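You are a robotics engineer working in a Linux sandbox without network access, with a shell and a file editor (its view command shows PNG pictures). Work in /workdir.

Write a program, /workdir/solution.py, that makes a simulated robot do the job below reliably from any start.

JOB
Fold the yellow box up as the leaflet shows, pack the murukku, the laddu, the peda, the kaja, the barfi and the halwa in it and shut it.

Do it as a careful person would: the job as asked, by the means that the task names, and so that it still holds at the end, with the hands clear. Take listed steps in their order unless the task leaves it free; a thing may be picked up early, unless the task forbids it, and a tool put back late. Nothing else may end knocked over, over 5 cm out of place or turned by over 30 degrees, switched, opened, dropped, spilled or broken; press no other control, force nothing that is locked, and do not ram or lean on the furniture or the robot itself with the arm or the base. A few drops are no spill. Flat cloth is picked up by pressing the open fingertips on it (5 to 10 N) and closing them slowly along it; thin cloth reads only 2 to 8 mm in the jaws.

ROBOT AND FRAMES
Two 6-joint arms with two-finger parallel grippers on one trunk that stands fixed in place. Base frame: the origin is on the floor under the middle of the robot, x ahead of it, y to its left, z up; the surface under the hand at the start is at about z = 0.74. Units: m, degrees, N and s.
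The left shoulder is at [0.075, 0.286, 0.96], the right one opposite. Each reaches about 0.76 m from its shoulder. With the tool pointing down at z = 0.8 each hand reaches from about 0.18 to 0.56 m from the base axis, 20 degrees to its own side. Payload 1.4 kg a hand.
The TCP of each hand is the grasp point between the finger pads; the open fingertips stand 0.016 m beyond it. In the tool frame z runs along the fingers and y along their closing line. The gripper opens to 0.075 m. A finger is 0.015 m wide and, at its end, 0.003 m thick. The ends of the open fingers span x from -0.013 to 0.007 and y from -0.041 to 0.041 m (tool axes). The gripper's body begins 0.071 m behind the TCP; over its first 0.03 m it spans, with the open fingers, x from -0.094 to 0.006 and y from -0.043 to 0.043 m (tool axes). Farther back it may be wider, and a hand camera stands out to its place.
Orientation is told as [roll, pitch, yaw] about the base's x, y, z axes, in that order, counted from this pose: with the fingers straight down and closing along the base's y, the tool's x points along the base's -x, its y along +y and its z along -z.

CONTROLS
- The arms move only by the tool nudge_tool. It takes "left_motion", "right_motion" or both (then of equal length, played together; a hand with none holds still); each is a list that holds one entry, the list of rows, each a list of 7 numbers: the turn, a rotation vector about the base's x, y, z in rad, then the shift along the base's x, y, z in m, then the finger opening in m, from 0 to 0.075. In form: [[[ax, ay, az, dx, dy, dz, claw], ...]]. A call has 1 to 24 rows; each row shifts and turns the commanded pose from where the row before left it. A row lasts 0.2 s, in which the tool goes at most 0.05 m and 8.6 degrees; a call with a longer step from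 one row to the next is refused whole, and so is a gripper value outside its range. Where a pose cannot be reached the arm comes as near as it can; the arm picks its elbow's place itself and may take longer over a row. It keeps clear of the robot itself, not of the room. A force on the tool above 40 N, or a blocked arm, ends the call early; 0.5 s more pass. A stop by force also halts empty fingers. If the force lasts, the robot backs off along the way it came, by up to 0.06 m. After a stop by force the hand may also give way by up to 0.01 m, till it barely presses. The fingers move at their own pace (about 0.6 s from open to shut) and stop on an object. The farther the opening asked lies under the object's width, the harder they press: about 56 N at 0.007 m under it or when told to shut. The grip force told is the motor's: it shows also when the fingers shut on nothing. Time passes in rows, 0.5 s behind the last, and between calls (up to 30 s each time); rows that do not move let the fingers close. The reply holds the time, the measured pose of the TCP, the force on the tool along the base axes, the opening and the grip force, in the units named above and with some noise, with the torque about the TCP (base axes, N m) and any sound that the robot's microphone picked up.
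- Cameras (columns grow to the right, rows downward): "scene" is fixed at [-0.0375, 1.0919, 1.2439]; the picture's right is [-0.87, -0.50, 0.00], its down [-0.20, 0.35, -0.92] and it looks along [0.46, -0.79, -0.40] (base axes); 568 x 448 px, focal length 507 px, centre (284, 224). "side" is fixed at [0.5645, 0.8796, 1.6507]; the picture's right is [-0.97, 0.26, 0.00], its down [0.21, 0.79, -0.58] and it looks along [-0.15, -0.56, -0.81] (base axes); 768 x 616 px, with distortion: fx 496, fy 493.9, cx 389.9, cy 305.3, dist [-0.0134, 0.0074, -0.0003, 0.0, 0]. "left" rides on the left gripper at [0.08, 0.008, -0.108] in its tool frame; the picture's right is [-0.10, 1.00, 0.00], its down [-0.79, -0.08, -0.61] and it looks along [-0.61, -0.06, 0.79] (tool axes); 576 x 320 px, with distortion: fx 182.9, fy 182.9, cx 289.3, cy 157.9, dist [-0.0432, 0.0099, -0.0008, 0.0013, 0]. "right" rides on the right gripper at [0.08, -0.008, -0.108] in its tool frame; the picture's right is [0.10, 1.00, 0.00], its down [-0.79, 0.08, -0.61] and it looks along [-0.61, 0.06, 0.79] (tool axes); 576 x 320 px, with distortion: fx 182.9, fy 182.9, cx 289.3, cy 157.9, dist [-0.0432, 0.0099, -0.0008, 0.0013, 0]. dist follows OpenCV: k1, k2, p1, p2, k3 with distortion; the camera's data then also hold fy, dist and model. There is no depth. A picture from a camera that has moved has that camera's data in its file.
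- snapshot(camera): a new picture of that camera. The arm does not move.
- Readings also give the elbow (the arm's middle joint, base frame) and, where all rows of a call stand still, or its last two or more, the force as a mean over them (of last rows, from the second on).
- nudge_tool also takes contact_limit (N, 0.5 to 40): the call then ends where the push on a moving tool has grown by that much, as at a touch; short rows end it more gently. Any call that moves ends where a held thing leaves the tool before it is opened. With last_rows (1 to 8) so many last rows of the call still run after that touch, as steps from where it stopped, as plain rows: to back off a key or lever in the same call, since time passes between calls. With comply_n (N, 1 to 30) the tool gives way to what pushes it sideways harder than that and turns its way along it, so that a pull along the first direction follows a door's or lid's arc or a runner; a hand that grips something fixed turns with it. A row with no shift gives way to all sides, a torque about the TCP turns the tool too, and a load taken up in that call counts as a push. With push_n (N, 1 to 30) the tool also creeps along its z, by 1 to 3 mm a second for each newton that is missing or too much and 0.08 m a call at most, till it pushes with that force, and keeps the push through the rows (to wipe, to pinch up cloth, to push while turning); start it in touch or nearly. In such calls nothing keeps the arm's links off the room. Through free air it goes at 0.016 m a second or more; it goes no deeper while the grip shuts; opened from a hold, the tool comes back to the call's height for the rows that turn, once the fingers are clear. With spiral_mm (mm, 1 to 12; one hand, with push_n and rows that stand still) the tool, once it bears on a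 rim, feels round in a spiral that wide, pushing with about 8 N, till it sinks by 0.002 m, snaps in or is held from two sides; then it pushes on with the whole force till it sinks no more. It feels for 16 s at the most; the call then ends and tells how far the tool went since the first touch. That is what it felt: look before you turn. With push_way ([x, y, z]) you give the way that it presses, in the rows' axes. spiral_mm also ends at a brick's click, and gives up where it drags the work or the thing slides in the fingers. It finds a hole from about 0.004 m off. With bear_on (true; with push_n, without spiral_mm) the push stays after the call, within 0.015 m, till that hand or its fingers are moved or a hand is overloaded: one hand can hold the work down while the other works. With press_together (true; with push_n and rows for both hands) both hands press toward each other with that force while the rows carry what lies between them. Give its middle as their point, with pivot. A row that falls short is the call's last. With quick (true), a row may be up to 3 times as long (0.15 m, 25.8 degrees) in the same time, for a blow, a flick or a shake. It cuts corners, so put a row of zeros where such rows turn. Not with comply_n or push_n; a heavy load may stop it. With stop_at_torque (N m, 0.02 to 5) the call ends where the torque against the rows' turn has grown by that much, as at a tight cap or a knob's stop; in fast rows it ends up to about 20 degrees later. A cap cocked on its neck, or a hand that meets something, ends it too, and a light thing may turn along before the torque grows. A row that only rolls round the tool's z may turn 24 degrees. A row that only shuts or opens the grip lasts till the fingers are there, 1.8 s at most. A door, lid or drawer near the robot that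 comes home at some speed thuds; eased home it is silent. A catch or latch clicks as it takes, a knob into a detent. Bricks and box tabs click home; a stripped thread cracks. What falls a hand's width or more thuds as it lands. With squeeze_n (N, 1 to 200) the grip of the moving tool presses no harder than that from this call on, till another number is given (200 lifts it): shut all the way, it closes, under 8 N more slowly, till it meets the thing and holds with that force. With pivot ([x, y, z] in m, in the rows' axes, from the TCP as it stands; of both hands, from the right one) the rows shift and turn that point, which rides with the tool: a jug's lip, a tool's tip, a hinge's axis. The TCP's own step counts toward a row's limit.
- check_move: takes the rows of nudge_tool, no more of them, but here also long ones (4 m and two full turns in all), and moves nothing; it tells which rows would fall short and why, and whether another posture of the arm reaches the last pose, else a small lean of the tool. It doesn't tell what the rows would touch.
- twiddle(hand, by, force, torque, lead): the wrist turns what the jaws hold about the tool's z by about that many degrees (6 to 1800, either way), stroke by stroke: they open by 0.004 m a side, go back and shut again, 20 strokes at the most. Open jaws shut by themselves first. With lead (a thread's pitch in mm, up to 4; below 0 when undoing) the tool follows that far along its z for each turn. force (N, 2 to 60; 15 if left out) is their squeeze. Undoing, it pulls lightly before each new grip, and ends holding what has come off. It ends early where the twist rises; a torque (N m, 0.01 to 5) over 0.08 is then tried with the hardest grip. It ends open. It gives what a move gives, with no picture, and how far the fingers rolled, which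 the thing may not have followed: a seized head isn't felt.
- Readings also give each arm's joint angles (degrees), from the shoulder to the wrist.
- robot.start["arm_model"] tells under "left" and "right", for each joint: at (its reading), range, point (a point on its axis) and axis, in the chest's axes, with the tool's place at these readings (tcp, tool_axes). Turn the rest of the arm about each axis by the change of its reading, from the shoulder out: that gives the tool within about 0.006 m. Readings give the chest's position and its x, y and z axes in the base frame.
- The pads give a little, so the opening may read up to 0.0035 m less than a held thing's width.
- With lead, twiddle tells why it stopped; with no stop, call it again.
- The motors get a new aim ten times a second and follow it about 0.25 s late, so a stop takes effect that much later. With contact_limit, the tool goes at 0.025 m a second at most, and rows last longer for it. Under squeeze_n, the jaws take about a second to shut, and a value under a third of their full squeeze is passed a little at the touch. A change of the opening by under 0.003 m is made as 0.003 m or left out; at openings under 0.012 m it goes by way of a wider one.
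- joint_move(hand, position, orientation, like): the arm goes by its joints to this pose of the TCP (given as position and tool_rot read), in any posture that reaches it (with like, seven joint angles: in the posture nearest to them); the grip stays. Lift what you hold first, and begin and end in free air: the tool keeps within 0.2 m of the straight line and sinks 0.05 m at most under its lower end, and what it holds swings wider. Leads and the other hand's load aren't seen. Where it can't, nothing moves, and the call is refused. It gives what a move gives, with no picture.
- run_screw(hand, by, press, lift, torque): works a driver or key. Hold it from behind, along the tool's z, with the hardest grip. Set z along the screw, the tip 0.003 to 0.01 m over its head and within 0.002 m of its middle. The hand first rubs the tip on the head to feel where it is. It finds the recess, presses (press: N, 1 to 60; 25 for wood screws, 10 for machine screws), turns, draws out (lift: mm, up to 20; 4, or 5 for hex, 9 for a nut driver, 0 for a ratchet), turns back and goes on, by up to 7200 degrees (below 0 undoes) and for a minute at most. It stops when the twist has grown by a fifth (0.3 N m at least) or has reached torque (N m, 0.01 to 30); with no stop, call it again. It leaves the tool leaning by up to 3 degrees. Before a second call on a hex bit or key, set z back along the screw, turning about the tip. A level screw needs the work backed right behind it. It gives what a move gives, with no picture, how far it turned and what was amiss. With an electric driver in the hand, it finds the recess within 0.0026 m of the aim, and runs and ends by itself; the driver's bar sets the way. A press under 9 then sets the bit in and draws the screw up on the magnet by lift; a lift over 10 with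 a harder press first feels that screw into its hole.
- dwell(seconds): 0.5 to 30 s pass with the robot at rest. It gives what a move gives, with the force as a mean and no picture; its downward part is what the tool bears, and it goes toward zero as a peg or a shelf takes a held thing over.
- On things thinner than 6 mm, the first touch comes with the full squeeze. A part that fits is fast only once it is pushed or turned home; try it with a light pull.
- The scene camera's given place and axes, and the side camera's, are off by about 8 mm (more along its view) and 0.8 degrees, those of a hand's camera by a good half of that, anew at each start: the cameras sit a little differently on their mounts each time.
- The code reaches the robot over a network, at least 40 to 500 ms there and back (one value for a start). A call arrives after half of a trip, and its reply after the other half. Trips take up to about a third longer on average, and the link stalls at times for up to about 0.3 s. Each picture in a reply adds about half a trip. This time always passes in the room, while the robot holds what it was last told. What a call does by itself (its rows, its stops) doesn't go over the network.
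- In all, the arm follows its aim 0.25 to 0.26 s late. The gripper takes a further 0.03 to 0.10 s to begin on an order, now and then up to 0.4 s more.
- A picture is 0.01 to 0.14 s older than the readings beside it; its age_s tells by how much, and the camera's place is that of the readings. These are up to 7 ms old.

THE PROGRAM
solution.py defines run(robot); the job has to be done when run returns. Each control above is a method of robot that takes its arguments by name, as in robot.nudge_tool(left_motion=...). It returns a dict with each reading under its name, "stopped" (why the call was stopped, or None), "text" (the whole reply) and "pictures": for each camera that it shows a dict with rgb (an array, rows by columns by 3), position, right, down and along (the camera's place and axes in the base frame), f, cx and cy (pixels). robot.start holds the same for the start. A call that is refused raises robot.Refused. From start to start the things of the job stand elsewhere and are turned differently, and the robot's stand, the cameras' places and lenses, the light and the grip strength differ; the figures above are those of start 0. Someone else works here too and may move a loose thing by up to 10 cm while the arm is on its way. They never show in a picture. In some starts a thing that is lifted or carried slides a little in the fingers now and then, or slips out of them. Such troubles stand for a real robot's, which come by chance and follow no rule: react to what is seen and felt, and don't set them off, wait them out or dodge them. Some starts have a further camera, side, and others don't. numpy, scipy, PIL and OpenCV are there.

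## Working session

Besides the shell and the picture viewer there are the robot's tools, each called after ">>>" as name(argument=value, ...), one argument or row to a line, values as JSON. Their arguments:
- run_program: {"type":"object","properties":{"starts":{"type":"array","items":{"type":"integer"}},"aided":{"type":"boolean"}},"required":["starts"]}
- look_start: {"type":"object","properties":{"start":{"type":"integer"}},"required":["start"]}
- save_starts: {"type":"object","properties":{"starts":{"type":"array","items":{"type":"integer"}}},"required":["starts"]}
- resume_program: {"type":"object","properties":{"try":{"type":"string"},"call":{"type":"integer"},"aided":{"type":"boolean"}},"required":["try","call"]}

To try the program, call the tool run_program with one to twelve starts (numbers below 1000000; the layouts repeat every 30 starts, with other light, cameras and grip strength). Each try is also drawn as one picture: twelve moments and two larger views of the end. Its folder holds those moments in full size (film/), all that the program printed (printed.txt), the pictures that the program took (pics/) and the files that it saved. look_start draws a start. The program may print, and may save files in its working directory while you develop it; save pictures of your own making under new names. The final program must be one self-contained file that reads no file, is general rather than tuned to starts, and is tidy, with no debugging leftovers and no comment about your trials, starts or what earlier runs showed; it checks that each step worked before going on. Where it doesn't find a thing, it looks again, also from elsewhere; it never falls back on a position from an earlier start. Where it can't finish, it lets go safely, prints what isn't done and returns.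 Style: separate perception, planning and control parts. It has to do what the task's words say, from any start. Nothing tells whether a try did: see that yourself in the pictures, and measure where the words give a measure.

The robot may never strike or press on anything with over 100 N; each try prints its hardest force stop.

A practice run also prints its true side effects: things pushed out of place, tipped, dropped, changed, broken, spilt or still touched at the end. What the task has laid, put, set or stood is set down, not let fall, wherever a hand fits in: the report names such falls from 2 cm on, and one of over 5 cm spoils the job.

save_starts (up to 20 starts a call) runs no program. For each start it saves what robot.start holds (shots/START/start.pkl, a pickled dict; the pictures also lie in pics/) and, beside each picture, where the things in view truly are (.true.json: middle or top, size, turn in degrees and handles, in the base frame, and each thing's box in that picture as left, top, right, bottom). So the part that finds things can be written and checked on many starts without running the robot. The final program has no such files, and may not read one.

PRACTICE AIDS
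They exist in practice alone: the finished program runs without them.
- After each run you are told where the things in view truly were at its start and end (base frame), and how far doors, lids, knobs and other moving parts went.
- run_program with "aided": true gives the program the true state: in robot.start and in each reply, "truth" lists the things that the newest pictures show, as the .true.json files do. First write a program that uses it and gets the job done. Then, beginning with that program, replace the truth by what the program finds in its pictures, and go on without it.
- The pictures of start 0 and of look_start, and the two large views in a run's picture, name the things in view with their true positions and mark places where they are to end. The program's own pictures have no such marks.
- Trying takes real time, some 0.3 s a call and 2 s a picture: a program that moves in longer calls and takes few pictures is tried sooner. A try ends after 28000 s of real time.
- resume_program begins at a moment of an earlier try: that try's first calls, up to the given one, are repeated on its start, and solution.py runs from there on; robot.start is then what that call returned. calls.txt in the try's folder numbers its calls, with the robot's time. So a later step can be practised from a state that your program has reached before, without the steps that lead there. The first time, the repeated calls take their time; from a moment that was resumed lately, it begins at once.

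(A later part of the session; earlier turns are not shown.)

View /workdir/view/a.png

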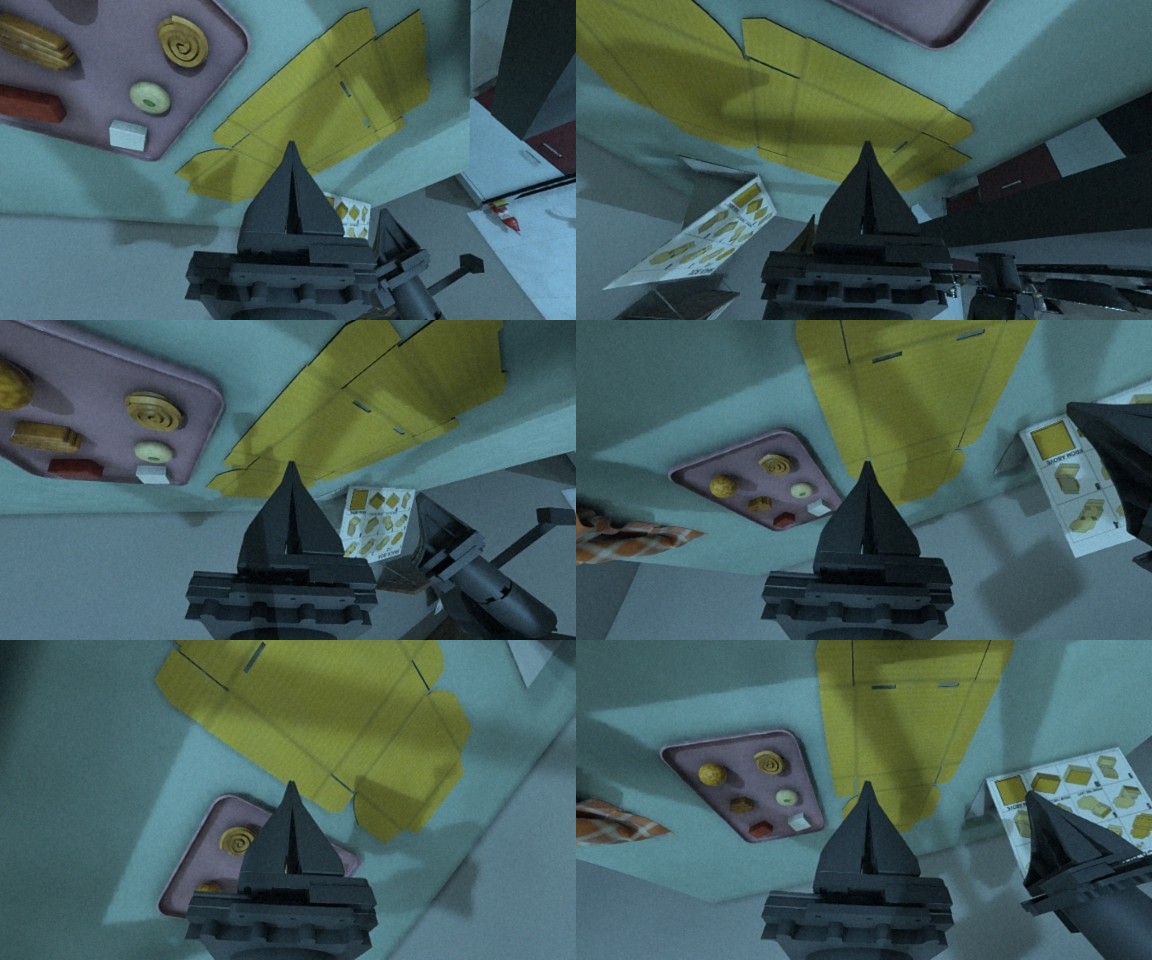

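```bash
cd /workdir && wc -l src/*.py && ls runs | tail -20 && cat tools/build.sh && cat tools/exp.sh
```

```text
   348 src/a_base.py
   359 src/b_see.py
   241 src/c_plan.py
   429 src/c_steps.py
   513 src/d_control.py
   378 src/e_job.py
  2268 total
081_start48
082_start48
083_start54
084_start54
085_start54
086_start54
087_start60
087_start62
087_start64
087_start66
087_start69
087_start70
087_start72
087_start73
087_start75
087_start78
087_start80
087_start84
088_start84
089_start84
#!/bin/bash
# final build: strips DEV lines
cd /workdir; python3 - <<'P'
import glob,re
parts=[''.join(l for l in open(f) if not l.rstrip().endswith('# DEV')).strip('\n') for f in sorted(glob.glob('src/[a-e]_*.py'))]
s=re.sub(r'\n{4,}','\n\n\n','\n\n\n'.join(parts))+'\n'
open('solution.py','w').write(s); exec(compile(s,'solution.py','exec'),{})
print(len(s.splitlines()),'lines; leftovers:',re.findall(r'.*(?:note\(|\.log =|os\.|sys\.|\.tag).*',s))
P
#!/bin/bash
# exp.sh < body : builds a dev solution.py
cd /workdir; cat > dev/exp.py; cat src/[a-e]_*.py dev/devtools.py dev/exp.py > solution.py; python3 -c "exec(compile(open('solution.py').read(),'solution.py','exec'))"
```

```bash
cd /workdir && cat src/e_job.py
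```

```text
# ======================================================================== the job

# Wishes for the left hand's view (the right one mirrors it): lean ahead, lean to the left, yaw and distance.
CALIBRATION = [(5, -10, -40, 0.3), (0, 0, -85, 0.24), (25, -25, -30, 0.26), (30, 0, 20, 0.3),
               (5, -25, 60, 0.25), (0, 0, 10, 0.34), (0, 15, -20, 0.22), (15, -5, -55, 0.21)]
OUTLOOKS = [(10, -12, -45, 0.28), (0, -5, -20, 0.33), (10, -25, -75, 0.3)]
# The poses that the box should have before it's worked on differ in how far ahead it lies.
NEAREST, NEAR, MIDDLE, FAR, FARTHEST = 0.34, 0.365, 0.42, 0.45, 0.468
LOWERED = {"back wall": 80.0, "lid": 52.0}


def spread(spans):
    """A doubt: all the ways in which some hinges may stand, each within its span of angles."""
    return dict(zip(spans, grid(*(np.arange(*span) for span in spans.values()))))


def about(box, names, span, step):
    return spread({name: (box.angles[name] - span, box.angles[name] + span + 1.0, step) for name in names})


def both(hinge, *span):
    return [spread({hand + hinge: span}) for hand in HANDS]


def front_doubt():
    """The front wall is latched, or it has sprung back from somewhere on its way."""
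    stages = [(0, 0), (15, 0), (30, 2), (45, 4), (50, 15), (52, 32), (55, 50)]
    rows = [[Box.LATCHED[name] for name in FRONT]] + [(wall, *stage) for wall in range(5, 66, 4) for stage in stages]
    return dict(zip(FRONT, np.transpose(rows)))


def lid_doubts():
    """The lid is down with its flap tucked in, or anywhere with its flap out. Each wing is inside the box or not."""
    totals = np.r_[182.0:166.0:-3.0, 176.0:18.0:-3.0]
    wall, wing = np.interp(totals, (19.0, 55.0, 95.0, 135.0), (5.0, 37.0, 65.0, 89.5)), np.where(totals > 135.0, 89.0, 56.0)
    flap = np.r_[[92.0] * 6, np.interp(totals[6:], (173.0, 176.0), (63.0, 45.0))]
    return ([{"back wall": wall, "lid": totals - wall, "tuck flap": flap, "left wing": wing, "right wing": wing}]
            + [{hand + " wing": (89.0, 56.0, 40.0, 20.0, 0.0)} for hand in HANDS])


class Job:
    """Takes the steps in their order, looks after each and repeats what did not work."""

    def __init__(self, rig):
        self.rig, self.planner = rig, Planner(rig.hands)
        self.box = self.tray = None
        self.doubts = []                    # how hinges may have changed since the last look
        self.loose, self.packed = {}, {}    # poses of sweets, in the base frame and in the box's
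        self.lifted = set()                 # the sweets that have been in a hand
        self.bends = {}                     # how far hinges have been overbent
        self.wary = True

    def steps(self):
        """For each step: its name, what does it, and the least angles that show it done."""
        steps = [("raise the " + name, functools.partial(self.raise_side, name), {name: 88.5}) for name in ("right side", "left side")]
        for name in ("right front ear", "left front ear", "right back ear", "left back ear"):
            steps.append(("fold the " + name, functools.partial(self.fold_ear, name), {name: 81.5}))
        return steps + [
            ("roll the front wall over", self.close_front, {"front wall": 84.0, "inner wall": 85.0}),
            ("raise the back wall", self.lift_lid, {"back wall": 28.0, "lid": 9.0}),
            ("fold the wings", self.crease_wings, {"left wing": 42.0, "right wing": 42.0}),
            ("fold the tuck flap", self.crease_tuck, {"tuck flap": 50.0}),
            ("pack the sweets", self.pack, None),
            ("lower the lid", self.lower_lid, LOWERED),
            ("tuck the flap in", self.tuck_in, {"lid": 76.0, "tuck flap": 85.0}),
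            ("press the lid home", self.press_home, None)]

    def reached(self, goal, slack=0.0):
        return all(self.box.angles[name] > least - slack for name, least in goal.items())

    def achieve(self, act, goal):
        if goal is None:
            return act()
        for failures, slack in enumerate((0.0, 0.0, 1.0, 3.0, 4.0, 5.0, 5.0)):
            if self.reached(goal, slack):
                return
            self.attempt(act, failures)
            self.look()
        if not self.reached(goal, 5.0):
            raise Failure("it did not work, though tried again and again")

    def attempt(self, act, failures):
        """Tells whether the act ran through. The more often it has failed, the more its plans are varied."""
        for hand in self.rig.hands:
            hand.variety = np.interp(failures, (0, 1, 5), (0.0, 0.1, 1.0))
        try:
            act()
            return True
        except Failure as failure:
            print("Trying again:", failure)
            self.rig.retreat()
            return False

    # ---- looking

    def take_views(self, targets, wish):
        for hand in self.rig.hands:
            hand.grip = 0.0
        self.rig.bring(self.planner.views(self.box, targets, wish), self.planner.blocks(self.box))
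        return self.rig.views()

    def survey(self):
        """Find the blank, the tray and the leaflet, and calibrate the arms."""
        views, self.box = self.rig.views(self.rig.robot.start), Box(shift(0.4, 0.1, TABLE_Z))
        for yaw in (10.0, -15.0, 30.0):
            for hand in self.rig.hands:
                hand.grip = 0.0
            self.rig.bring({hand: shift(0.32, 0.08 + 0.16 * hand.side, 0.96) @ leaning(5.0, 0.0, yaw) for hand in self.rig.hands}, [])
            views += self.rig.views()
            self.box = find_blank(views, self.box)[0]
            self.planner.furnish(leaflet=find_leaflet(views, self.box))
            views = []
            for wish in CALIBRATION:
                with contextlib.suppress(Failure):
                    views += self.take_views(apply(self.box.pose, [(0.0, 0.08, 0.0), (0.0, -0.1, 0.0)]), wish)
            (self.box, share), self.tray = find_blank(views, self.box), find_tray(views)
            note('survey', len(views), round(share, 2), np.round(find_leaflet(views, self.box), 2).tolist())  # DEV
            if len(views) >= 10 and share > 0.85 and self.tray is not None:
                return self.planner.furnish(self.tray, find_leaflet(views, self.box))
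            views = []
        raise Failure("the blank and the tray were not found")

    def look(self):
        """Find the box anew, with the hinges that are in doubt. If it fits poorly, doubt more of them and look from elsewhere."""
        points = self.box.edges(Box.moved_by([name for doubt in self.doubts for name in doubt] or ["floor"]))[0]
        target = (self.box.pose[:3, 3] + points.mean(0)) / 2
        best, top, tray = None, 0.55, None
        for wish in OUTLOOKS:
            with contextlib.suppress(Failure):
                views = self.take_views([target, target], wish)
                found, share = find_box(views, self.box, self.doubts)
                self.judge(views, found)  # DEV
                if share > top:
                    best, top, tray = found, share, find_tray(views)
            if top > 0.75:
                break
            settled = {"left side", "right side"}.union(self.box.held(), *self.doubts)
            self.doubts = self.doubts + [about(self.box, [name], 40, 4) for name, angle in self.box.angles.items() if abs(angle) > 8.0 and name not in settled]
        if best is None:
            raise Failure("the box was not found")
        self.box, self.doubts, self.tray = best, [], self.tray if tray is None else tray
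        self.planner.furnish(self.tray)

    def look_for_sweets(self):
        """Find every sweet that isn't known to be in the box, and check on those that are."""
        box, tray, views = self.box.pose[:3, 3], self.tray[:3, 3], []
        for targets, wish in (([box, tray - 0.05 * X], (0, 0, 0, 0.27)), ([box, tray + 0.06 * X], (10, 0, -20, 0.3)),
                              ([box, (box + tray) / 2], (0, -10, -60, 0.3)), ([(box + tray) / 2, tray], (10, 0, 20, 0.33))):
            with contextlib.suppress(Failure):
                views += self.take_views(targets, wish)
            found = gather_sweets(views, self.box, self.tray, self.sweets(), self.lifted)
            self.judge_sweets(found)  # DEV
            sure = {name for name, (doubt, _) in found.items() if doubt < 2.3}
            if len(sure | set(self.packed)) == len(SWEETS) and len(views) > 2:
                break
        self.loose = {}
        for name in sure | set(found) - set(self.packed):
            self.packed.pop(name, None)
            if self.box.holds(found[name][1]):
                self.packed[name] = inverse(self.box.pose) @ found[name][1]
            else:
                self.loose[name] = found[name][1]

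    def sweets(self):
        return self.loose | {name: self.box.pose @ pose for name, pose in self.packed.items()}

    def check_box(self, views):
        """Make sure that the box has not been moved, unless it has just been looked for because of that."""
        self.wary = not (self.wary and box_has_moved(views, self.box))
        self.judge_glance(views)  # DEV
        if not self.wary:
            raise Failure("the box is not where it was")

    # ---- getting ready

    def approach(self, goals, grips=(0.0, 0.0)):
        for hand, grip in zip(goals, grips):
            hand.grip = grip
        self.rig.bring({hand: hand.parked() for hand in self.rig.hands} | goals, self.planner.blocks(self.box))
        self.check_box([self.rig.view(hand) for hand in goals])

    def hover(self, plan, height=0.06):
        self.approach({hand: shift(z=height) @ path[0] for hand, path in plan.items()})

    def move_box(self, target):
        plan = self.planner.move(self.box, target)
        if self.box.braced():
            self.hover(plan, 0.04)
            self.doubts = both(" side", 76, 104, 3)
            carry(self.rig, self.box, target, plan)
        else:
            self.hover(plan)
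            slide(self.rig, self.box, target, plan)
        self.box = self.box.at(target)

    def choose_place(self, poses, planning, *details):
        """The first of these poses that the box can be brought to and for which the step can be planned, and that plan."""
        def plan_at(pose):
            plan = planning(self.box.at(pose), *details)
            if pose is not self.box.pose:
                self.planner.move(self.box, pose)
            return plan

        return first_plan(poses, plan_at)

    def station(self, x, planning, *details, reluctance=1.8):
        """Have the box lie about this far ahead, at a pose for which the step can be planned, and give that plan."""
        tried = []
        for moves in range(1, 7):
            poses = [pose for pose in self.planner.places(self.box, x, reluctance * moves)
                     if pose is self.box.pose or not any(np.allclose(pose, other, atol=0.006) for other in tried)]
            pose, plan = self.choose_place(poses, planning, *details)
            if pose is self.box.pose:
                return plan
            self.move_box(pose)
            self.look()
            tried += [pose] * np.allclose(pose[:2, 3], self.box.pose[:2, 3], atol=0.012)
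        raise Failure("the box does not come to lie where the hands have room")

    def overbend(self, name, first, rest):
        """How far to bend a hinge for it to come to this rest, going by where it came to rest the last time."""
        short = rest - self.box.angles[name]
        self.bends[name] = min(self.bends.get(name, first) + (short < 25.0) * np.clip(short / 0.6, 0.0, 10.0), first + 16.0)
        return self.bends[name]

    # ---- the steps

    def raise_side(self, name):
        far_left = name == "right side" and self.planner.tray_edge[1].max() > 0.0
        plan = self.station(NEAR - 0.018 * far_left, self.planner.raise_side, name)
        self.hover(plan, 0.06 + 0.04 * (self.box.angles[name] > 30.0))
        ears = [name.replace("side", end) for end in ("front ear", "back ear")]
        bend = self.overbend(name, 156.0, 92.0)
        box, self.box = self.box, self.box.folded({name: 92.0})
        self.doubts = [spread({name: (0, 110, 3)})] + [spread({ear: (-52, 20, 4)}) for ear in ears]
        raise_side(self.rig, box, name, bend, plan)

    def fold_ear(self, name):
        last = self.overbend(name, 162.0, 85.0)
        plan = self.station(MIDDLE if "front" in name else NEAR, self.planner.fold_ear, name, last)
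        self.hover(plan)
        box, self.box = self.box, self.box.folded({name: sprung(last)})
        self.doubts = [spread({Box.PARENT[name]: (66, 112, 3)}), spread({name: (-50, 130, 3)})]
        fold_ear(self.rig, box, name, last, plan)

    def mend_ears(self, end):
        for name in (f"{hand} {end} ear" for hand in HANDS):
            self.achieve(functools.partial(self.fold_ear, name), {name: 79.0})

    def close_front(self):
        self.mend_ears("front")
        if self.box.angles["front wall"] < 12.0:
            plan = self.station(FARTHEST, self.planner.tip_over, reluctance=1.0)
            self.approach({hand: path[0] @ shift(z=-0.06) for hand, path in plan.items()}, [0.034])
            self.box = self.box.folded({"front wall": 21.0})
            self.doubts = [spread({"front wall": (0, 50, 2)}), *both(" side", 70, 104, 3), *both(" front ear", 45, 112, 3)]
            tip_over(self.rig, plan)
            self.look()
        if not self.reached({"front wall": 12.0, "left front ear": 74.0, "right front ear": 74.0}):
            raise Failure("the front wall still lies flat, or an ear has come undone")
        if not self.reached({"left side": 89.0, "right side": 89.0}):
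            self.move_box(self.choose_place(self.planner.places(self.box, FAR, -20.0), self.planner.roll_front)[0])
            self.look()
        plan = self.station(FAR, self.planner.roll_front)
        self.hover(plan)
        self.doubts, self.rig.clicks = [front_doubt(), *both(" back ear", 60, 110, 3)], 0
        try:
            roll_front(self.rig, self.box, plan)
        finally:
            if self.rig.clicks > 1:
                self.box, self.doubts = self.box.folded(Box.LATCHED), self.doubts[1:]

    def lift_lid(self):
        self.mend_ears("back")
        target, plan = first_plan(self.planner.places(self.box, NEAR, 0.0), functools.partial(self.planner.lift_lid, self.box))
        _, helper = plan
        self.approach({helper: plan[helper][0] @ shift(z=-0.06)}, [0.04])
        box, self.box = self.box.at(target), self.box.at(target).folded({"back wall": 40.0, "lid": 17.0})
        self.doubts = [spread({"back wall": (0, 70, 3), "lid": (0, 60, 5)}), *both(" back ear", 60, 110, 3)]
        lift_lid(self.rig, box, plan, self.planner.blocks(box.at(tilted(target, 17.0))))

    def crease_wings(self):
        plan = self.station(NEAREST, self.planner.crease_wings)
        self.approach({hand: path[0] for hand, path in plan.items()}, [BITE[0], BITE[0]])
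        self.box = self.box.folded({"left wing": 56.0, "right wing": 56.0})
        self.doubts = [about(self.box, ("back wall", "lid"), 9, 3)] + both(" wing", 0, 100, 5)
        bite(self.rig, plan)

    def crease_tuck(self):
        plan = self.station(NEAREST, self.planner.crease_tuck, reluctance=3.0)
        self.approach({hand: path[0] for hand, path in plan.items()}, [BITE[0], 0.04])
        self.box = self.box.folded({"tuck flap": 65.0})
        self.doubts = [about(self.box, ("back wall", "lid"), 9, 3), spread({"tuck flap": (0, 110, 5)})]
        crease_tuck(self.rig, plan)

    def pack(self):
        self.look_for_sweets()
        failures = 0
        for _ in range(4 * len(SWEETS)):
            if self.loose and failures < 7:
                failures = 0 if self.attempt(self.pack_next, failures) else failures + 1
                if failures or not self.loose:
                    self.look()
                    self.look_for_sweets()
        if len(self.packed) < len(SWEETS):
            raise Failure("not in the box: " + ", ".join(name for name in SWEETS if name not in self.packed))

    def pack_next(self):
        rig, name = self.rig, next(name for name in SWEETS if name in self.loose)
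        (hand, path), = self.station(NEAREST, self.planner.pack, self.loose, self.packed, reluctance=4.0).items()
        hand.grip = min(SWEETS[name][0] + 0.026, WIDE)
        rig.bring({rig.other(hand): rig.other(hand).parked(), hand: path[0]}, self.planner.blocks(self.box))
        found = find_sweets(rig.view(hand), self.box, self.tray, self.sweets())
        self.judge_sweets({n: found[n] for n in found if n == name})  # DEV
        take = correction(name, self.loose[name], found.get(name)) @ path[:3]
        pick(rig, hand, take)
        if not hand.holding():
            raise Failure(f"the fingers have missed the {name}")
        self.lifted.add(name)
        try:
            card = [block.grown(0.018) for block in panel_blocks(self.box)] + [Block(self.box.pose, [-0.1, -0.11, 0.0], [0.1, 0.11, 0.06])]
            rig.bring({hand: path[3]}, self.planner.blocks() + card, GENTLE)
            self.check_box([rig.view(hand)])
        except Failure:
            if hand.holding():
                rig.bring({hand: take[0]}, self.planner.blocks(self.box), GENTLE)
                put(rig, hand, take)
            raise
        if not hand.holding():
            raise Failure(f"the {name} is not in the fingers")
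        put(rig, hand, path[3:])
        self.packed[name] = inverse(self.box.pose) @ path[5] @ inverse(path[2]) @ self.loose.pop(name)

    def lower_lid(self):
        plan = self.station(NEAREST, self.planner.lower_lid, reluctance=3.0)
        self.hover(plan, 0.04)
        box, self.box = self.box, self.box.folded({"back wall": 89.0, "lid": 68.0, "left wing": 89.0, "right wing": 89.0})
        self.doubts = lid_doubts()
        lower_lid(self.rig, box, plan)

    def tuck_in(self):
        self.achieve(self.lower_lid, LOWERED)
        plan = self.station(NEAREST, self.planner.tuck_in, reluctance=4.0)
        (worker, path), (helper, stops) = plan.items()
        self.approach({worker: path[0], helper: shift(z=0.06) @ stops[0]}, [0.036, 0.0])
        self.box = self.box.folded({"lid": 90.0, "tuck flap": 90.0})
        self.doubts = lid_doubts()
        tuck_in(self.rig, self.box, plan)

    def press_lid(self):
        plan = self.station(NEAREST, self.planner.press_lid, reluctance=20.0)
        self.hover(plan)
        press_lid(self.rig, plan)

    def press_home(self):
        for failures in range(4):
            pressed = self.attempt(self.press_lid, failures)
            self.doubts = lid_doubts()
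            self.look()
            if pressed and self.reached({"lid": 87.0, "tuck flap": 80.0, "left wing": 80.0, "right wing": 80.0}):
                return
        raise Failure("the lid does not stay shut")


def run(robot):
    job = Job(Rig(robot))
    steps = [("find the things", job.survey, None)] + job.steps()
    for number, (_, act, goal) in enumerate(steps):
        try:
            job.achieve(act, goal)
        except (Failure, robot.Refused) as failure:
            print(f"Not done: {', '.join(task for task, _, _ in steps[number:])} ({failure}).")
            job.rig.retreat()
            break
    else:
        print("The box is folded, packed and shut.")
    with contextlib.suppress(Failure):
        job.rig.bring({hand: hand.parked() for hand in job.rig.hands}, job.planner.blocks(job.box))
```

```bash
cd /workdir && cat src/b_see.py
```

```text
# ======================================================================== perception

# Colours as log(red / green) and log(blue / green).
TINTS = [("table", -0.09, -0.11), ("tray", 0.28, -0.02), ("tray", 0.42, 0.0), ("white", 0.0, -0.05), ("cream", 0.09, -0.29),
         ("red", 0.78, -0.25), ("brown", 0.31, -0.62), ("brown", 0.34, -0.88), ("brown", 0.44, -0.7),
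         ("card", 0.14, -0.72), ("card", 0.19, -0.92), ("card", 0.25, -1.2)]
# For each sweet: its colour, and how square it is from above and from the side (2 is round).
LOOKS = {"murukku": (0.31, -0.64, 2, 2), "laddu": (0.33, -0.9, 2, 2), "peda": (0.09, -0.3, 2, 3),
         "kaja": (0.39, -0.6, 3, 5), "barfi": (0.02, -0.1, 8, 12), "halwa": (0.82, -0.33, 8, 6)}
CELL = 0.004                    # width of the cells into which the table top is divided
STAND_EDGE = (0.16, 0.84)       # x and z of the lower front edge of the robot's stand
WOBBLE = np.array([0.0007] * 3 + [0.17] * 3)    # how far a camera may be off its calibrated pose


def told_pose(picture):
    pose = shift(*picture["position"])
    pose[:3, :3] = Rotation.from_matrix(np.array([picture["right"], picture["down"], picture["along"]], float).T).as_matrix()
    return pose


def table_cells(height):
    x, y = np.mgrid[0.2:0.85:CELL, -0.6:0.75:CELL]
    return np.dstack([x, y, np.full(x.shape, height)])


def twist(first, second):
    """The small motion between two poses, as a shift and a turn (rad) about the base's origin."""
    motion = second @ inverse(first)
    return np.concatenate([motion[..., :3, 3], motion[..., [2, 0, 1], [1, 2, 0]]], -1)


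def twists(function, values, spreads):
    """How the pose that a function gives moves when each value changes by its spread."""
    return twist(function(values), np.array([function(values + 1e-4 * step) for step in np.diag(spreads)])) / 1e-4


class View:
    """A picture of a hand's camera. Balls (x, y, z, radius) cover what the other arm hides."""

    def __init__(self, picture, arm, way, opening, balls):
        self.arm, self.way = arm, way
        self.q = arm.angles(told_pose(picture) @ inverse(arm.eye))
        self.focal, self.centre = np.array([picture["f"], picture["fy"]]), np.array([picture["cx"], picture["cy"]]) - 0.5
        self.distortion = np.array(picture["dist"], float)
        self.wobble = np.zeros(6)
        self.settle()
        red, green, blue = cv2.split(cv2.GaussianBlur(np.asarray(picture["rgb"], np.float32), (0, 0), 0.8) + 4.0)
        self.tint = np.log(np.dstack([red / green, blue / green]))
        self.seen = self.unhidden(opening, balls)
        self.tint -= self.cast()
        self.chroma = red - blue
        self.yellow = np.where(self.tint[..., 1] < -0.48, 1.0, -1.0) * self.seen
        shade, disc = np.log(np.maximum(self.chroma, 4.0)), cv2.getStructuringElement(cv2.MORPH_ELLIPSE, (9, 9))
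        card = cv2.morphologyEx(np.maximum(self.yellow, 0.0), cv2.MORPH_CLOSE, disc)
        self.grooves = cv2.morphologyEx(shade, cv2.MORPH_BLACKHAT, disc) * card
        self.slopes = (cv2.Sobel(shade, -1, 1, 0) + 1j * cv2.Sobel(shade, -1, 0, 1)) / 8.0 * cv2.erode(card, np.ones((5, 5)))

    def camera(self, errors, wobble):
        return self.arm.camera(self.q, self.way, errors) @ shift(*wobble[:3]) @ turn_by(wobble[3:])

    def settle(self):
        self.pose = self.camera(self.arm.errors, self.wobble)

    def cast(self):
        """The picture's colour cast, judged by the table top."""
        cells = table_cells(TABLE_Z)[:130:3, 40:-40:3]
        cells = cells[self.sample(self.seen, cells) > 0.0]
        casts = np.transpose([self.sample(self.tint[..., k], cells) for k in range(2)]) - TINTS[0][1:]
        casts = casts[norm(casts) < 0.22]
        return np.median(casts, 0) if len(casts) > 60 else 0.0

    def unhidden(self, opening, balls):
        mask = np.ones(self.tint.shape[:2], np.uint8)
        finger = np.array([(0.004, 0, 0.002), (-0.01, 0, 0.002), (0.006, 0.022, -0.076), (0.006, 0, -0.076), (-0.09, 0, -0.071),
                           (-0.09, 0.02, -0.076)]) + opening / 2 * Y
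        palm = np.transpose(grid((0.006, -0.05), (-0.046, 0.046), (-0.073, -0.136)))
        for part in (finger, finger * [1, -1, 1], palm):
            cv2.fillConvexPoly(mask, cv2.convexHull(self.pixels(apply(self.arm.pose(self.q, self.way), part)).astype(np.int32)), 0)
        for ball in balls[apply(inverse(self.pose), balls[:, :3])[:, 2] > 0.02]:
            rim = ball[:3] + (ball[3] + 0.008) * unit(np.transpose(grid(*[(-1, 0, 1)] * 3)))
            cv2.fillConvexPoly(mask, cv2.convexHull(self.pixels(rim).astype(np.int32)), 0)
        return cv2.erode(mask, np.ones((13, 13), np.uint8), borderValue=0).astype(np.float32)

    def pixels(self, points):
        local = (points - self.pose[:3, 3]) @ self.pose[:3, :3]
        x, y = np.moveaxis(local[..., :2] / np.maximum(local[..., 2:], 0.2 * norm(local)[..., None]), -1, 0)
        (k1, k2, p1, p2, k3), square = self.distortion, np.minimum(x * x + y * y, 4.0)
        gain = 1.0 + square * (k1 + square * (k2 + square * k3))
        return self.centre + self.focal * np.stack([x * gain + 2 * p1 * x * y + p2 * (square + 2 * x * x),
                                                    y * gain + 2 * p2 * x * y + p1 * (square + 2 * y * y)], -1)

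    def point(self, pixel, height):
        """What a pixel shows if it lies at that height."""
        flat = cv2.undistortPoints(((pixel - self.centre) / self.focal).reshape(1, 1, 2), np.eye(3), self.distortion)
        ray = self.pose[:3, :3] @ np.r_[flat.ravel(), 1.0]
        return self.pose[:3, 3] + ray * (height - self.pose[2, 3]) / min(ray[2], -1e-3)

    def sample(self, image, points, order=0):
        return map_coordinates(image, np.moveaxis(self.pixels(points)[..., ::-1], -1, 0), order=order)

    def labels(self):
        return cdist(self.tint.reshape(-1, 2), [tint[1:] for tint in TINTS]).argmin(1).reshape(self.seen.shape)

    def coloured(self, *colours):
        return np.array([tint[0] in colours for tint in TINTS], np.uint8)[self.labels] * (self.seen > 0.0)

    def cover(self, box):
        """The pixels that the box would cover."""
        mask = np.zeros_like(self.seen)
        for name in Box.PANELS:
            cv2.fillPoly(mask, [(8 * self.pixels(box.corners(name))).astype(np.int32)], 1.0, shift=3)
        return mask

    def outlines(self, box, chosen):
        """Edge samples on the panels' near faces and in their middles, a pixel's step across them, and which face upward."""
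        points, outward, normals = box.edges(chosen)
        rays = points - self.pose[:3, 3]
        across = unit(cross(rays, cross(outward, normals)))
        across *= (np.sign((across * outward).sum(-1)) * norm(rays) / self.focal[0])[..., None]
        rims = (outward[..., 2] > 0.6) & Box.RIMS[chosen]
        return points - CARD / 2 * np.sign((normals * rays).sum(-1))[..., None] * normals, points, across, rims


def outline_votes(view, box, chosen, slack):
    """How many edge samples the picture shows within so many pixels, less those where it shows no card."""
    faces, _, across, _ = view.outlines(box, chosen)
    inside, outside = (view.sample(view.yellow, faces + steps * across) for steps in (-slack, slack + 1.0))
    return ((inside > 0.0) & (outside < 0.0)).sum(-1) - (inside < 0.0).sum(-1)


def likeness(view, box, chosen):
    """How well the picture fits the box's shape: in its area, its dark rims and the steps in shade where card lies before card."""
    cover, (faces, middles, across, rims) = view.cover(box), view.outlines(box, chosen)
    steps = np.arange(-1.5, 2.0)[:, None, None] * across
    slopes = view.sample(view.slopes, faces + steps, 1) * (unit(view.pixels(faces + across) - view.pixels(faces)) @ [1, -1j])
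    shades = np.interp((np.abs(slopes.real) - np.abs(slopes.imag)).max(0), (0.0, 0.05), (-0.3, 0.7))
    shades *= view.sample(cover * view.seen, faces + 4.0 * across)
    grooves = np.clip(view.sample(view.grooves, middles + steps).max(0) / 0.3, 0.0, 1.5) * rims
    return np.vdot(view.yellow, cover) / 30.0 + (shades + grooves)[~box.hides(middles, view.pose[:3, 3])].sum()


def match_edges(view, box, chosen, reach):
    """Look for the box's outline and rims within so many pixels.

    Gives the samples that should show, their places, a pixel's step across them and how many steps off they
    were found (nan if not at all).
    """
    faces, middles, across, rims = view.outlines(box, chosen)
    outer = ~view.sample(view.cover(box), np.array([middles + 1.7 * across, faces + 4.0 * across])).any(0)
    rise = (STAND_EDGE[1] - faces[:, 2]) / (view.pose[2, 3] - faces[:, 2])
    clear = faces[:, 0] + rise.clip(0.0, 1.0) * (view.pose[0, 3] - faces[:, 0]) > STAND_EDGE[0] + 0.015
    rims &= ~box.hides(middles, view.pose[:3, 3])
    used = (outer | rims) & clear & (view.sample(view.seen, faces + 4.0 * across) * view.sample(view.seen, faces - 3.0 * across) > 0.0)
    points, across, outer = np.where(outer[:, None], faces, middles)[used], across[used], outer[used]
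    steps = np.arange(-reach - 3.0, reach + 4.1, 0.5)
    lines = points[:, None] + steps[:, None] * across[:, None]
    yellow, chroma, grooves = view.sample(view.yellow, lines), view.sample(view.chroma, lines, 1), view.sample(view.grooves, lines, 1)
    response = np.where(outer[:, None], (chroma[:, 4:-10] - chroma[:, 8:-6]) / 8.0, grooves[:, 6:-8] / 0.15)
    valid = ~outer[:, None] | (yellow[:, 2:-12] > 0.0) & (yellow[:, 14:] < 0.0)
    before, middle, after = response[:, :-2], response[:, 1:-1], response[:, 2:]
    peaks = valid[:, 1:-1] & (middle > 1.0) & (middle >= before) & (middle > after)
    best = np.arange(len(points)), (peaks * middle * np.exp(-(steps[7:-9] / reach) ** 2)).argmax(1)
    offsets = (steps[7:-9] + 0.25 * (before - after) / np.minimum(before + after - 2 * middle, -1e-6))[best]
    return np.flatnonzero(chosen)[used], points, across, np.where(peaks[best], offsets, np.nan)


def fit_box(views, box, spreads, reaches, chosen=None, calibrate=False):
    """Fit the box's pose, the hinges that are given a spread and, if asked, the arms' errors to the pictures.

    Gives the box and, for each edge sample, how often it should have shown and how often it did.
    """
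    chosen = np.ones(len(Box.OWNERS), bool) if chosen is None else chosen
    arms = list(dict.fromkeys(view.arm for view in views)) if calibrate else []
    scale, start = np.r_[0.03, 0.03, 10.0, list(spreads.values())], box
    moved = np.transpose([np.ones(len(chosen))] * 3 + [Box.moved_by((name,)) for name in spreads])
    state = np.concatenate([0.0 * scale] + [(arm.errors - Arm.ERROR_MEAN) / Arm.ERROR_SPREAD for arm in arms]
                           + [view.wobble / WOBBLE for view in views])
    own, *slots = np.split(np.arange(len(state)), np.cumsum([len(scale)] + [17] * len(arms) + [6] * (len(views) - 1)))
    slots, sways = dict(zip(arms + views, slots)), {}
    for view in views:
        sways[view] = np.zeros((len(state), 6))
        sways[view][slots[view]] = twists(functools.partial(view.camera, view.arm.errors), view.wobble, WOBBLE)
        if calibrate:
            sways[view][slots[view.arm]] = twists(functools.partial(view.camera, wobble=view.wobble), view.arm.errors, Arm.ERROR_SPREAD)
    for reach in reaches:
        motions = np.r_[twists(lambda move: shift(*move[:2]) @ box.pose @ turn(Z, move[2]), np.zeros(3), scale[:3]),
                        np.reshape([twists(lambda angle: box.frame(name, angle[0]), np.zeros(1), [spread]) for name, spread in spreads.items()], (-1, 6))]
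        slopes, misses, due, shown = [], [], np.zeros(len(chosen)), np.zeros(len(chosen))
        for view in views:
            samples, points, across, offsets = match_edges(view, box, chosen, reach)
            pulls = np.c_[across, cross(points, across)] / norm(across)[:, None] ** 2
            slope = -pulls @ sways[view].T
            slope[:, own] = pulls @ motions.T * moved[samples]
            slopes.append(slope[np.isfinite(offsets)])
            misses.append(offsets[np.isfinite(offsets)])
            due[samples] += 1
            shown[samples] += np.abs(offsets) < 2.0
        slopes, misses, noise = np.concatenate(slopes), np.concatenate(misses), max(0.5, reach / 6)
        step = np.zeros(len(state))
        for width in (4.0, 3.0, 2.0, 1.0, 1.0, 1.0):
            weighted = slopes.T / (1.0 + ((misses - slopes @ step) / (noise * width)) ** 2) / (2.0 * noise) ** 2
            step = np.linalg.solve(weighted @ slopes + np.eye(len(state)), weighted @ misses - state)
        state = state + step
        x, y, yaw, *folds = state[own] * scale
        box = Box(shift(x, y) @ start.pose @ turn(Z, yaw), start.angles | {name: start.angles[name] + fold for name, fold in zip(spreads, folds)})
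        for arm in arms:
            arm.errors = Arm.ERROR_MEAN + Arm.ERROR_SPREAD * state[slots[arm]]
        for view in views:
            view.wobble = WOBBLE * state[slots[view]]
            view.settle()
    return box, due, shown


def search_box(views, box, chosen, reach):
    """The box's pose on a coarse grid round the one given that fits the pictures best."""
    chosen = chosen & (np.arange(len(chosen)) % 6 == 0)
    for step, count, slack in ((0.02, int(reach / 0.02), 12.0), (0.007, 3, 5.0)):
        x, y, yaw = grid(*[step * np.arange(-count, count + 1)] * 2, 350.0 * step * np.arange(-4, 5))
        poses = shift(x, y) @ box.pose @ turn(Z, yaw)
        box = box.at(poses[sum(outline_votes(view, box.at(poses), chosen, slack) for view in views).argmax()])
    return box


def search_angles(views, box, doubt):
    """The box with that row of a doubt's angles which fits the pictures best."""
    telling = Box.moved_by(doubt) & Box.moved_by(("left side", "right side", "tuck flap")) & (Box.SAMPLES[:, 1] > 0.01)
    return max((box.folded(dict(zip(doubt, row))) for row in zip(*doubt.values())),
               key=lambda shape: sum(likeness(view, shape, telling) for view in views))


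def find_box(views, box, doubts):
    """Find the box near where it should be, or else anywhere about. Gives it and the share of its outline that fits.

    Each doubt gives, for some hinges, rows of angles that they may have.
    """
    doubted = [name for doubt in doubts for name in doubt]
    sure = ~Box.moved_by(doubted)
    best, top = box, 0.0
    for wide in (False, False, True, True)[::1 if doubts else 2]:
        found = fit_box(views, search_box(views, box, sure, 0.12) if wide else box, {}, (12, 8, 5, 3), sure)[0]
        for doubt in doubts:
            found = search_angles(views, found, doubt)
        box = found.at(box.pose)
        spreads = {name: 6.0 if name in doubted else 2.0 for name, angle in box.angles.items()
                   if (name in doubted or angle > 8.0) and name not in found.held()}
        found, due, shown = fit_box(views, found.folded(found.held()), spreads, (6, 4, 3, 3))
        share = shown.sum() / max(due.sum(), 70.0)
        if top == 0.0 or share > top + 0.02: find_box.log = (wide, due, shown)  # DEV
        if share > top + 0.02:
            best, top = found, share
        if top > 0.8:
            break
    return best, top


def box_has_moved(views, box):
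    """Whether pictures from close by speak against the box's pose."""
    found, due, shown = fit_box(views, box, {}, (12, 8, 5, 3))
    box_has_moved.log = (due.sum(), shown.sum(), norm(found.corners("floor") - box.corners("floor")).max() * 1000)  # DEV
    return due.sum() > 30 and (shown.sum() < 0.35 * due.sum() or norm(found.corners("floor") - box.corners("floor")).max() > 0.008)


def find_blank(views, box):
    """Find the flat blank and calibrate the arms on it. Gives the box and the share of its outline that fits."""
    box = search_box(views, box, Box.moved_by(("floor",)), 0.2)
    box, due, shown = fit_box(views, box, {}, (30, 24, 16, 10, 6, 4, 3, 3), calibrate=True)
    return box, shown.sum() / max(due.sum(), 100.0)


def patches(mask, least):
    """The outlines of the patches in a mask that are at least so many pixels wide, largest first."""
    mask = cv2.morphologyEx(mask.astype(np.uint8), cv2.MORPH_OPEN, cv2.getStructuringElement(cv2.MORPH_ELLIPSE, (least, least)))
    outlines = cv2.findContours(mask, cv2.RETR_EXTERNAL, cv2.CHAIN_APPROX_NONE)[0]
    return [outline[:, 0] for outline in sorted(outlines, key=cv2.contourArea, reverse=True)]


def colour_share(views, colour, cells):
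    """The share of the views of each cell in which it has that colour; nan where no view shows it."""
    seen = sum(view.sample(view.seen, cells) for view in views)
    return sum(view.sample(view.coloured(colour), cells) for view in views) / np.where(seen > 0.0, seen, np.nan)


def find_tray(views):
    """The tray's pose, or None if it isn't seen whole."""
    cells = table_cells(TABLE_Z + TRAY[2] - 0.002)
    for outline in patches(colour_share(views, "tray", cells) >= 0.5, 3)[:2]:
        centre, size, angle = cv2.minAreaRect(cells[outline[:, 1], outline[:, 0], :2].astype(np.float32))
        if np.abs(np.sort(size)[::-1] - TRAY[:2]).max() < 0.016:
            return shift(*centre, TABLE_Z) @ turn(Z, wrap(angle + 90.0 * (size[0] < size[1]), 180.0))
    return None


def find_leaflet(views, box):
    """The x and y at which the leaflet begins, to the left of the box, or None."""
    cells = table_cells(TABLE_Z)
    beside = apply(inverse(box.pose), cells)[..., 1] > 0.16
    for outline in patches(beside & (cells[..., 0] > 0.3) & (colour_share(views, "table", cells) < 0.3), 9)[:1]:
        x, y = cells[outline[:, 1], outline[:, 0], :2].T
        return x[y < y.min() + 0.2].min(), y.min()
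    return None


@functools.cache
def sweet_shape(name):
    """Points on a sweet's surface, from the middle of its foot."""
    around, z = grid(np.radians(np.arange(0, 360, 15)), np.sin(np.radians(np.arange(-90, 91, 22.5))))
    x, y, (plan, profile) = np.cos(around), np.sin(around), LOOKS[name][2:]
    radius = (1.0 - np.abs(z) ** profile) ** (1 / profile) / (np.abs(x) ** plan + np.abs(y) ** plan) ** (1 / plan)
    return np.c_[radius * x, radius * y, z + 1.0] / 2 * SWEETS[name]


def fit_sweet(view, name, outline):
    """The pose at which a sweet would best fill an outline, and by how many m the two shapes differ."""
    ways = turn(Z, np.arange(0.0, 360.0, 15.0))[:, :2, 0].T
    middle = TRAY_Z + SWEETS[name][2] / 2
    centre = (outline.min(0) + outline.max(0)) / 2
    poses = shift(*view.point(centre, middle)[:2], TRAY_Z) @ turn(Z, np.arange(-90.0, 90.0, 3.0))
    misses = (outline @ ways).max(0) - (view.pixels(apply(poses, sweet_shape(name))) @ ways).max(1)
    offsets = misses @ ways.T / 12
    misses -= offsets @ ways
    misfits = np.hypot(misses.std(1), 0.4 * misses.mean(1))
    place = view.point(centre + offsets[misfits.argmin()], middle)
    return placed(poses[misfits.argmin()], [*place[:2], TRAY_Z]), misfits.min() * norm(place - view.pose[:3, 3]) / view.focal[0]


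def find_sweets(view, box, tray, known):
    """The sweets that a picture shows whole: how doubtful each is, and its pose. Known poses help to tell them apart."""
    inner = cv2.erode(view.seen, np.ones((3, 3), np.uint8))
    mask = cv2.morphologyEx(view.coloured("brown", "cream", "white", "red"), cv2.MORPH_CLOSE, np.ones((3, 3), np.uint8))
    cover, fits = view.cover(box), []
    for outline in patches(mask, 7):
        place = view.point(outline.mean(0), TRAY_Z)
        if inner[outline[:, 1], outline[:, 0]].all() and norm(place - view.pose[:3, 3]) < 0.5 and place[1] > tray[1, 3] - 0.17:
            inside = cv2.erode(cv2.fillPoly(np.zeros_like(mask), [outline], 1), np.ones((5, 5), np.uint8))
            tint, on_card = np.median(view.tint[inside > 0], 0), cover[inside > 0].mean() > 0.6
            for name, look in LOOKS.items():
                pose, misfit = fit_sweet(view, name, outline)
                strayed = min(norm((pose - known.get(name, pose))[:3, 3]) / 0.03, 1.5)
                doubt = norm([misfit / 0.0015, strayed, *(tint - look[:2]) / (0.04 + 0.12 * np.abs(look[:2]))])
                fits.append((doubt if on_card == box.holds(pose) else np.inf, pose))
    doubts = np.minimum(np.reshape([doubt for doubt, _ in fits], (-1, len(LOOKS))), 4.0)
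    return {list(LOOKS)[k]: fits[patch * len(LOOKS) + k] for patch, k in zip(*linear_sum_assignment(doubts)) if doubts[patch, k] < 4.0}


def gather_sweets(views, box, tray, known, lifted):
    """The least doubtful find of each sweet. Only sweets lie on the tray, whereas in the box bits of card can pass for one."""
    finds, found = [], {}
    for view in views:
        for name, (doubt, pose) in find_sweets(view, box, tray, known).items():
            on_tray = (np.abs(inverse(tray) @ pose)[:2, 3] < TRAY[:2] / 2).all()
            if name in lifted or not box.holds(pose):
                finds.append((doubt - 1.7 * on_tray + box.holds(pose), name, pose))
    for doubt, name, pose in sorted(finds, key=lambda find: find[0]):
        if all(norm((pose - other)[:3, 3]) > 0.025 for _, other in found.values()):
            found.setdefault(name, (doubt, pose))
    return found
```

```bash
cd /workdir && cat tools/off.py; cat /tmp/sw.py; ls runs/087_start78 runs/087_start78/pics | head -70; cat runs/087_start78/pics/$(ls runs/087_start78/pics | grep json | tail -1); ls shots | wc -l
```

```text
exec(open('/workdir/tools/src.py').read()); exec(open('/workdir/dev/devtools.py').read())
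os.chdir('/tmp')
class R0: start={}; Refused=Exception
def load(st): return setup(R0,st)
def views_of(raw):
    out=[]
    for p,arm,way,op,balls in raw:
        p=dict(p); p['rgb']=cv2.imdecode(p['rgb'],1); out.append(View(p,blank(Arm,arm),way,op,balls))
    return out
exec(open('/workdir/tools/off.py').read())
import pickle,sys
ims=[]
for f in sys.argv[1:]:
    raw,now,truth,gauge,tray,known=pickle.load(open('/workdir/runs/'+f+'.pkl','rb'))
    st=sorted([int(x[5:-4]) for x in os.listdir('/workdir/runs/'+f.split('/')[0]) if x.startswith('state')]); n=int(f[-4:])
    job,rig=load(f.split('/')[0]+f'/state{max(s for s in st if s<=n)}.pkl')
    row=[]
    for v,r in zip(views_of(raw),raw):
        im=cv2.imdecode(r[0]['rgb'],1)[...,::-1].copy()
        for nme,(d,p) in find_sweets(v,job.box,tray,known).items():
            x,y=v.pixels(p[:3,3]).astype(int); cv2.putText(im,f'{nme[:3]}{d:.1f}',(x,y+18),0,0.4,(255,0,0),1)
        row.append(im)
    ims.append(np.hstack(row+[np.zeros_like(row[0])]*(2-len(row))))
cv2.imwrite('/workdir/view/a.png',np.vstack(ims))
runs/087_start78:
calls.txt
film
film.png
log.txt
pics
printed.txt
raw.pkl
solution.py

runs/087_start78/pics:
000_left.json
000_left.png
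000_right.json
000_right.png
000_scene.json
000_scene.png
000_side.json
000_side.png
004_left.json
004_left.png
005_right.json
005_right.png
008_left.json
008_left.png
009_right.json
009_right.png
011_left.json
011_left.png
012_right.json
012_right.png
015_left.json
015_left.png
016_right.json
016_right.png
018_left.json
018_left.png
019_right.json
019_right.png
022_left.json
022_left.png
023_right.json
023_right.png
025_left.json
025_left.png
026_right.json
026_right.png
029_left.json
029_left.png
030_right.json
030_right.png
032_left.json
032_left.png
033_right.json
033_right.png
037_left.json
037_left.png
038_right.json
038_right.png
041_left.json
041_left.png
042_right.json
042_right.png
044_left.json
044_left.png
045_right.json
045_right.png
048_left.json
048_left.png
049_right.json
{"position": [0.3224, 0.0539, 0.8907], "right": [-0.851, 0.5124, -0.1155], "down": [0.1978, 0.5164, 0.8332], "along": [0.4865, 0.6862, -0.5408], "f": 182.9, "cx": 289.3, "cy": 157.9, "fy": 182.9, "dist": [-0.0432, 0.0099, -0.0008, 0.0013, 0], "model": "radial", "age_s": 0.038}30
```

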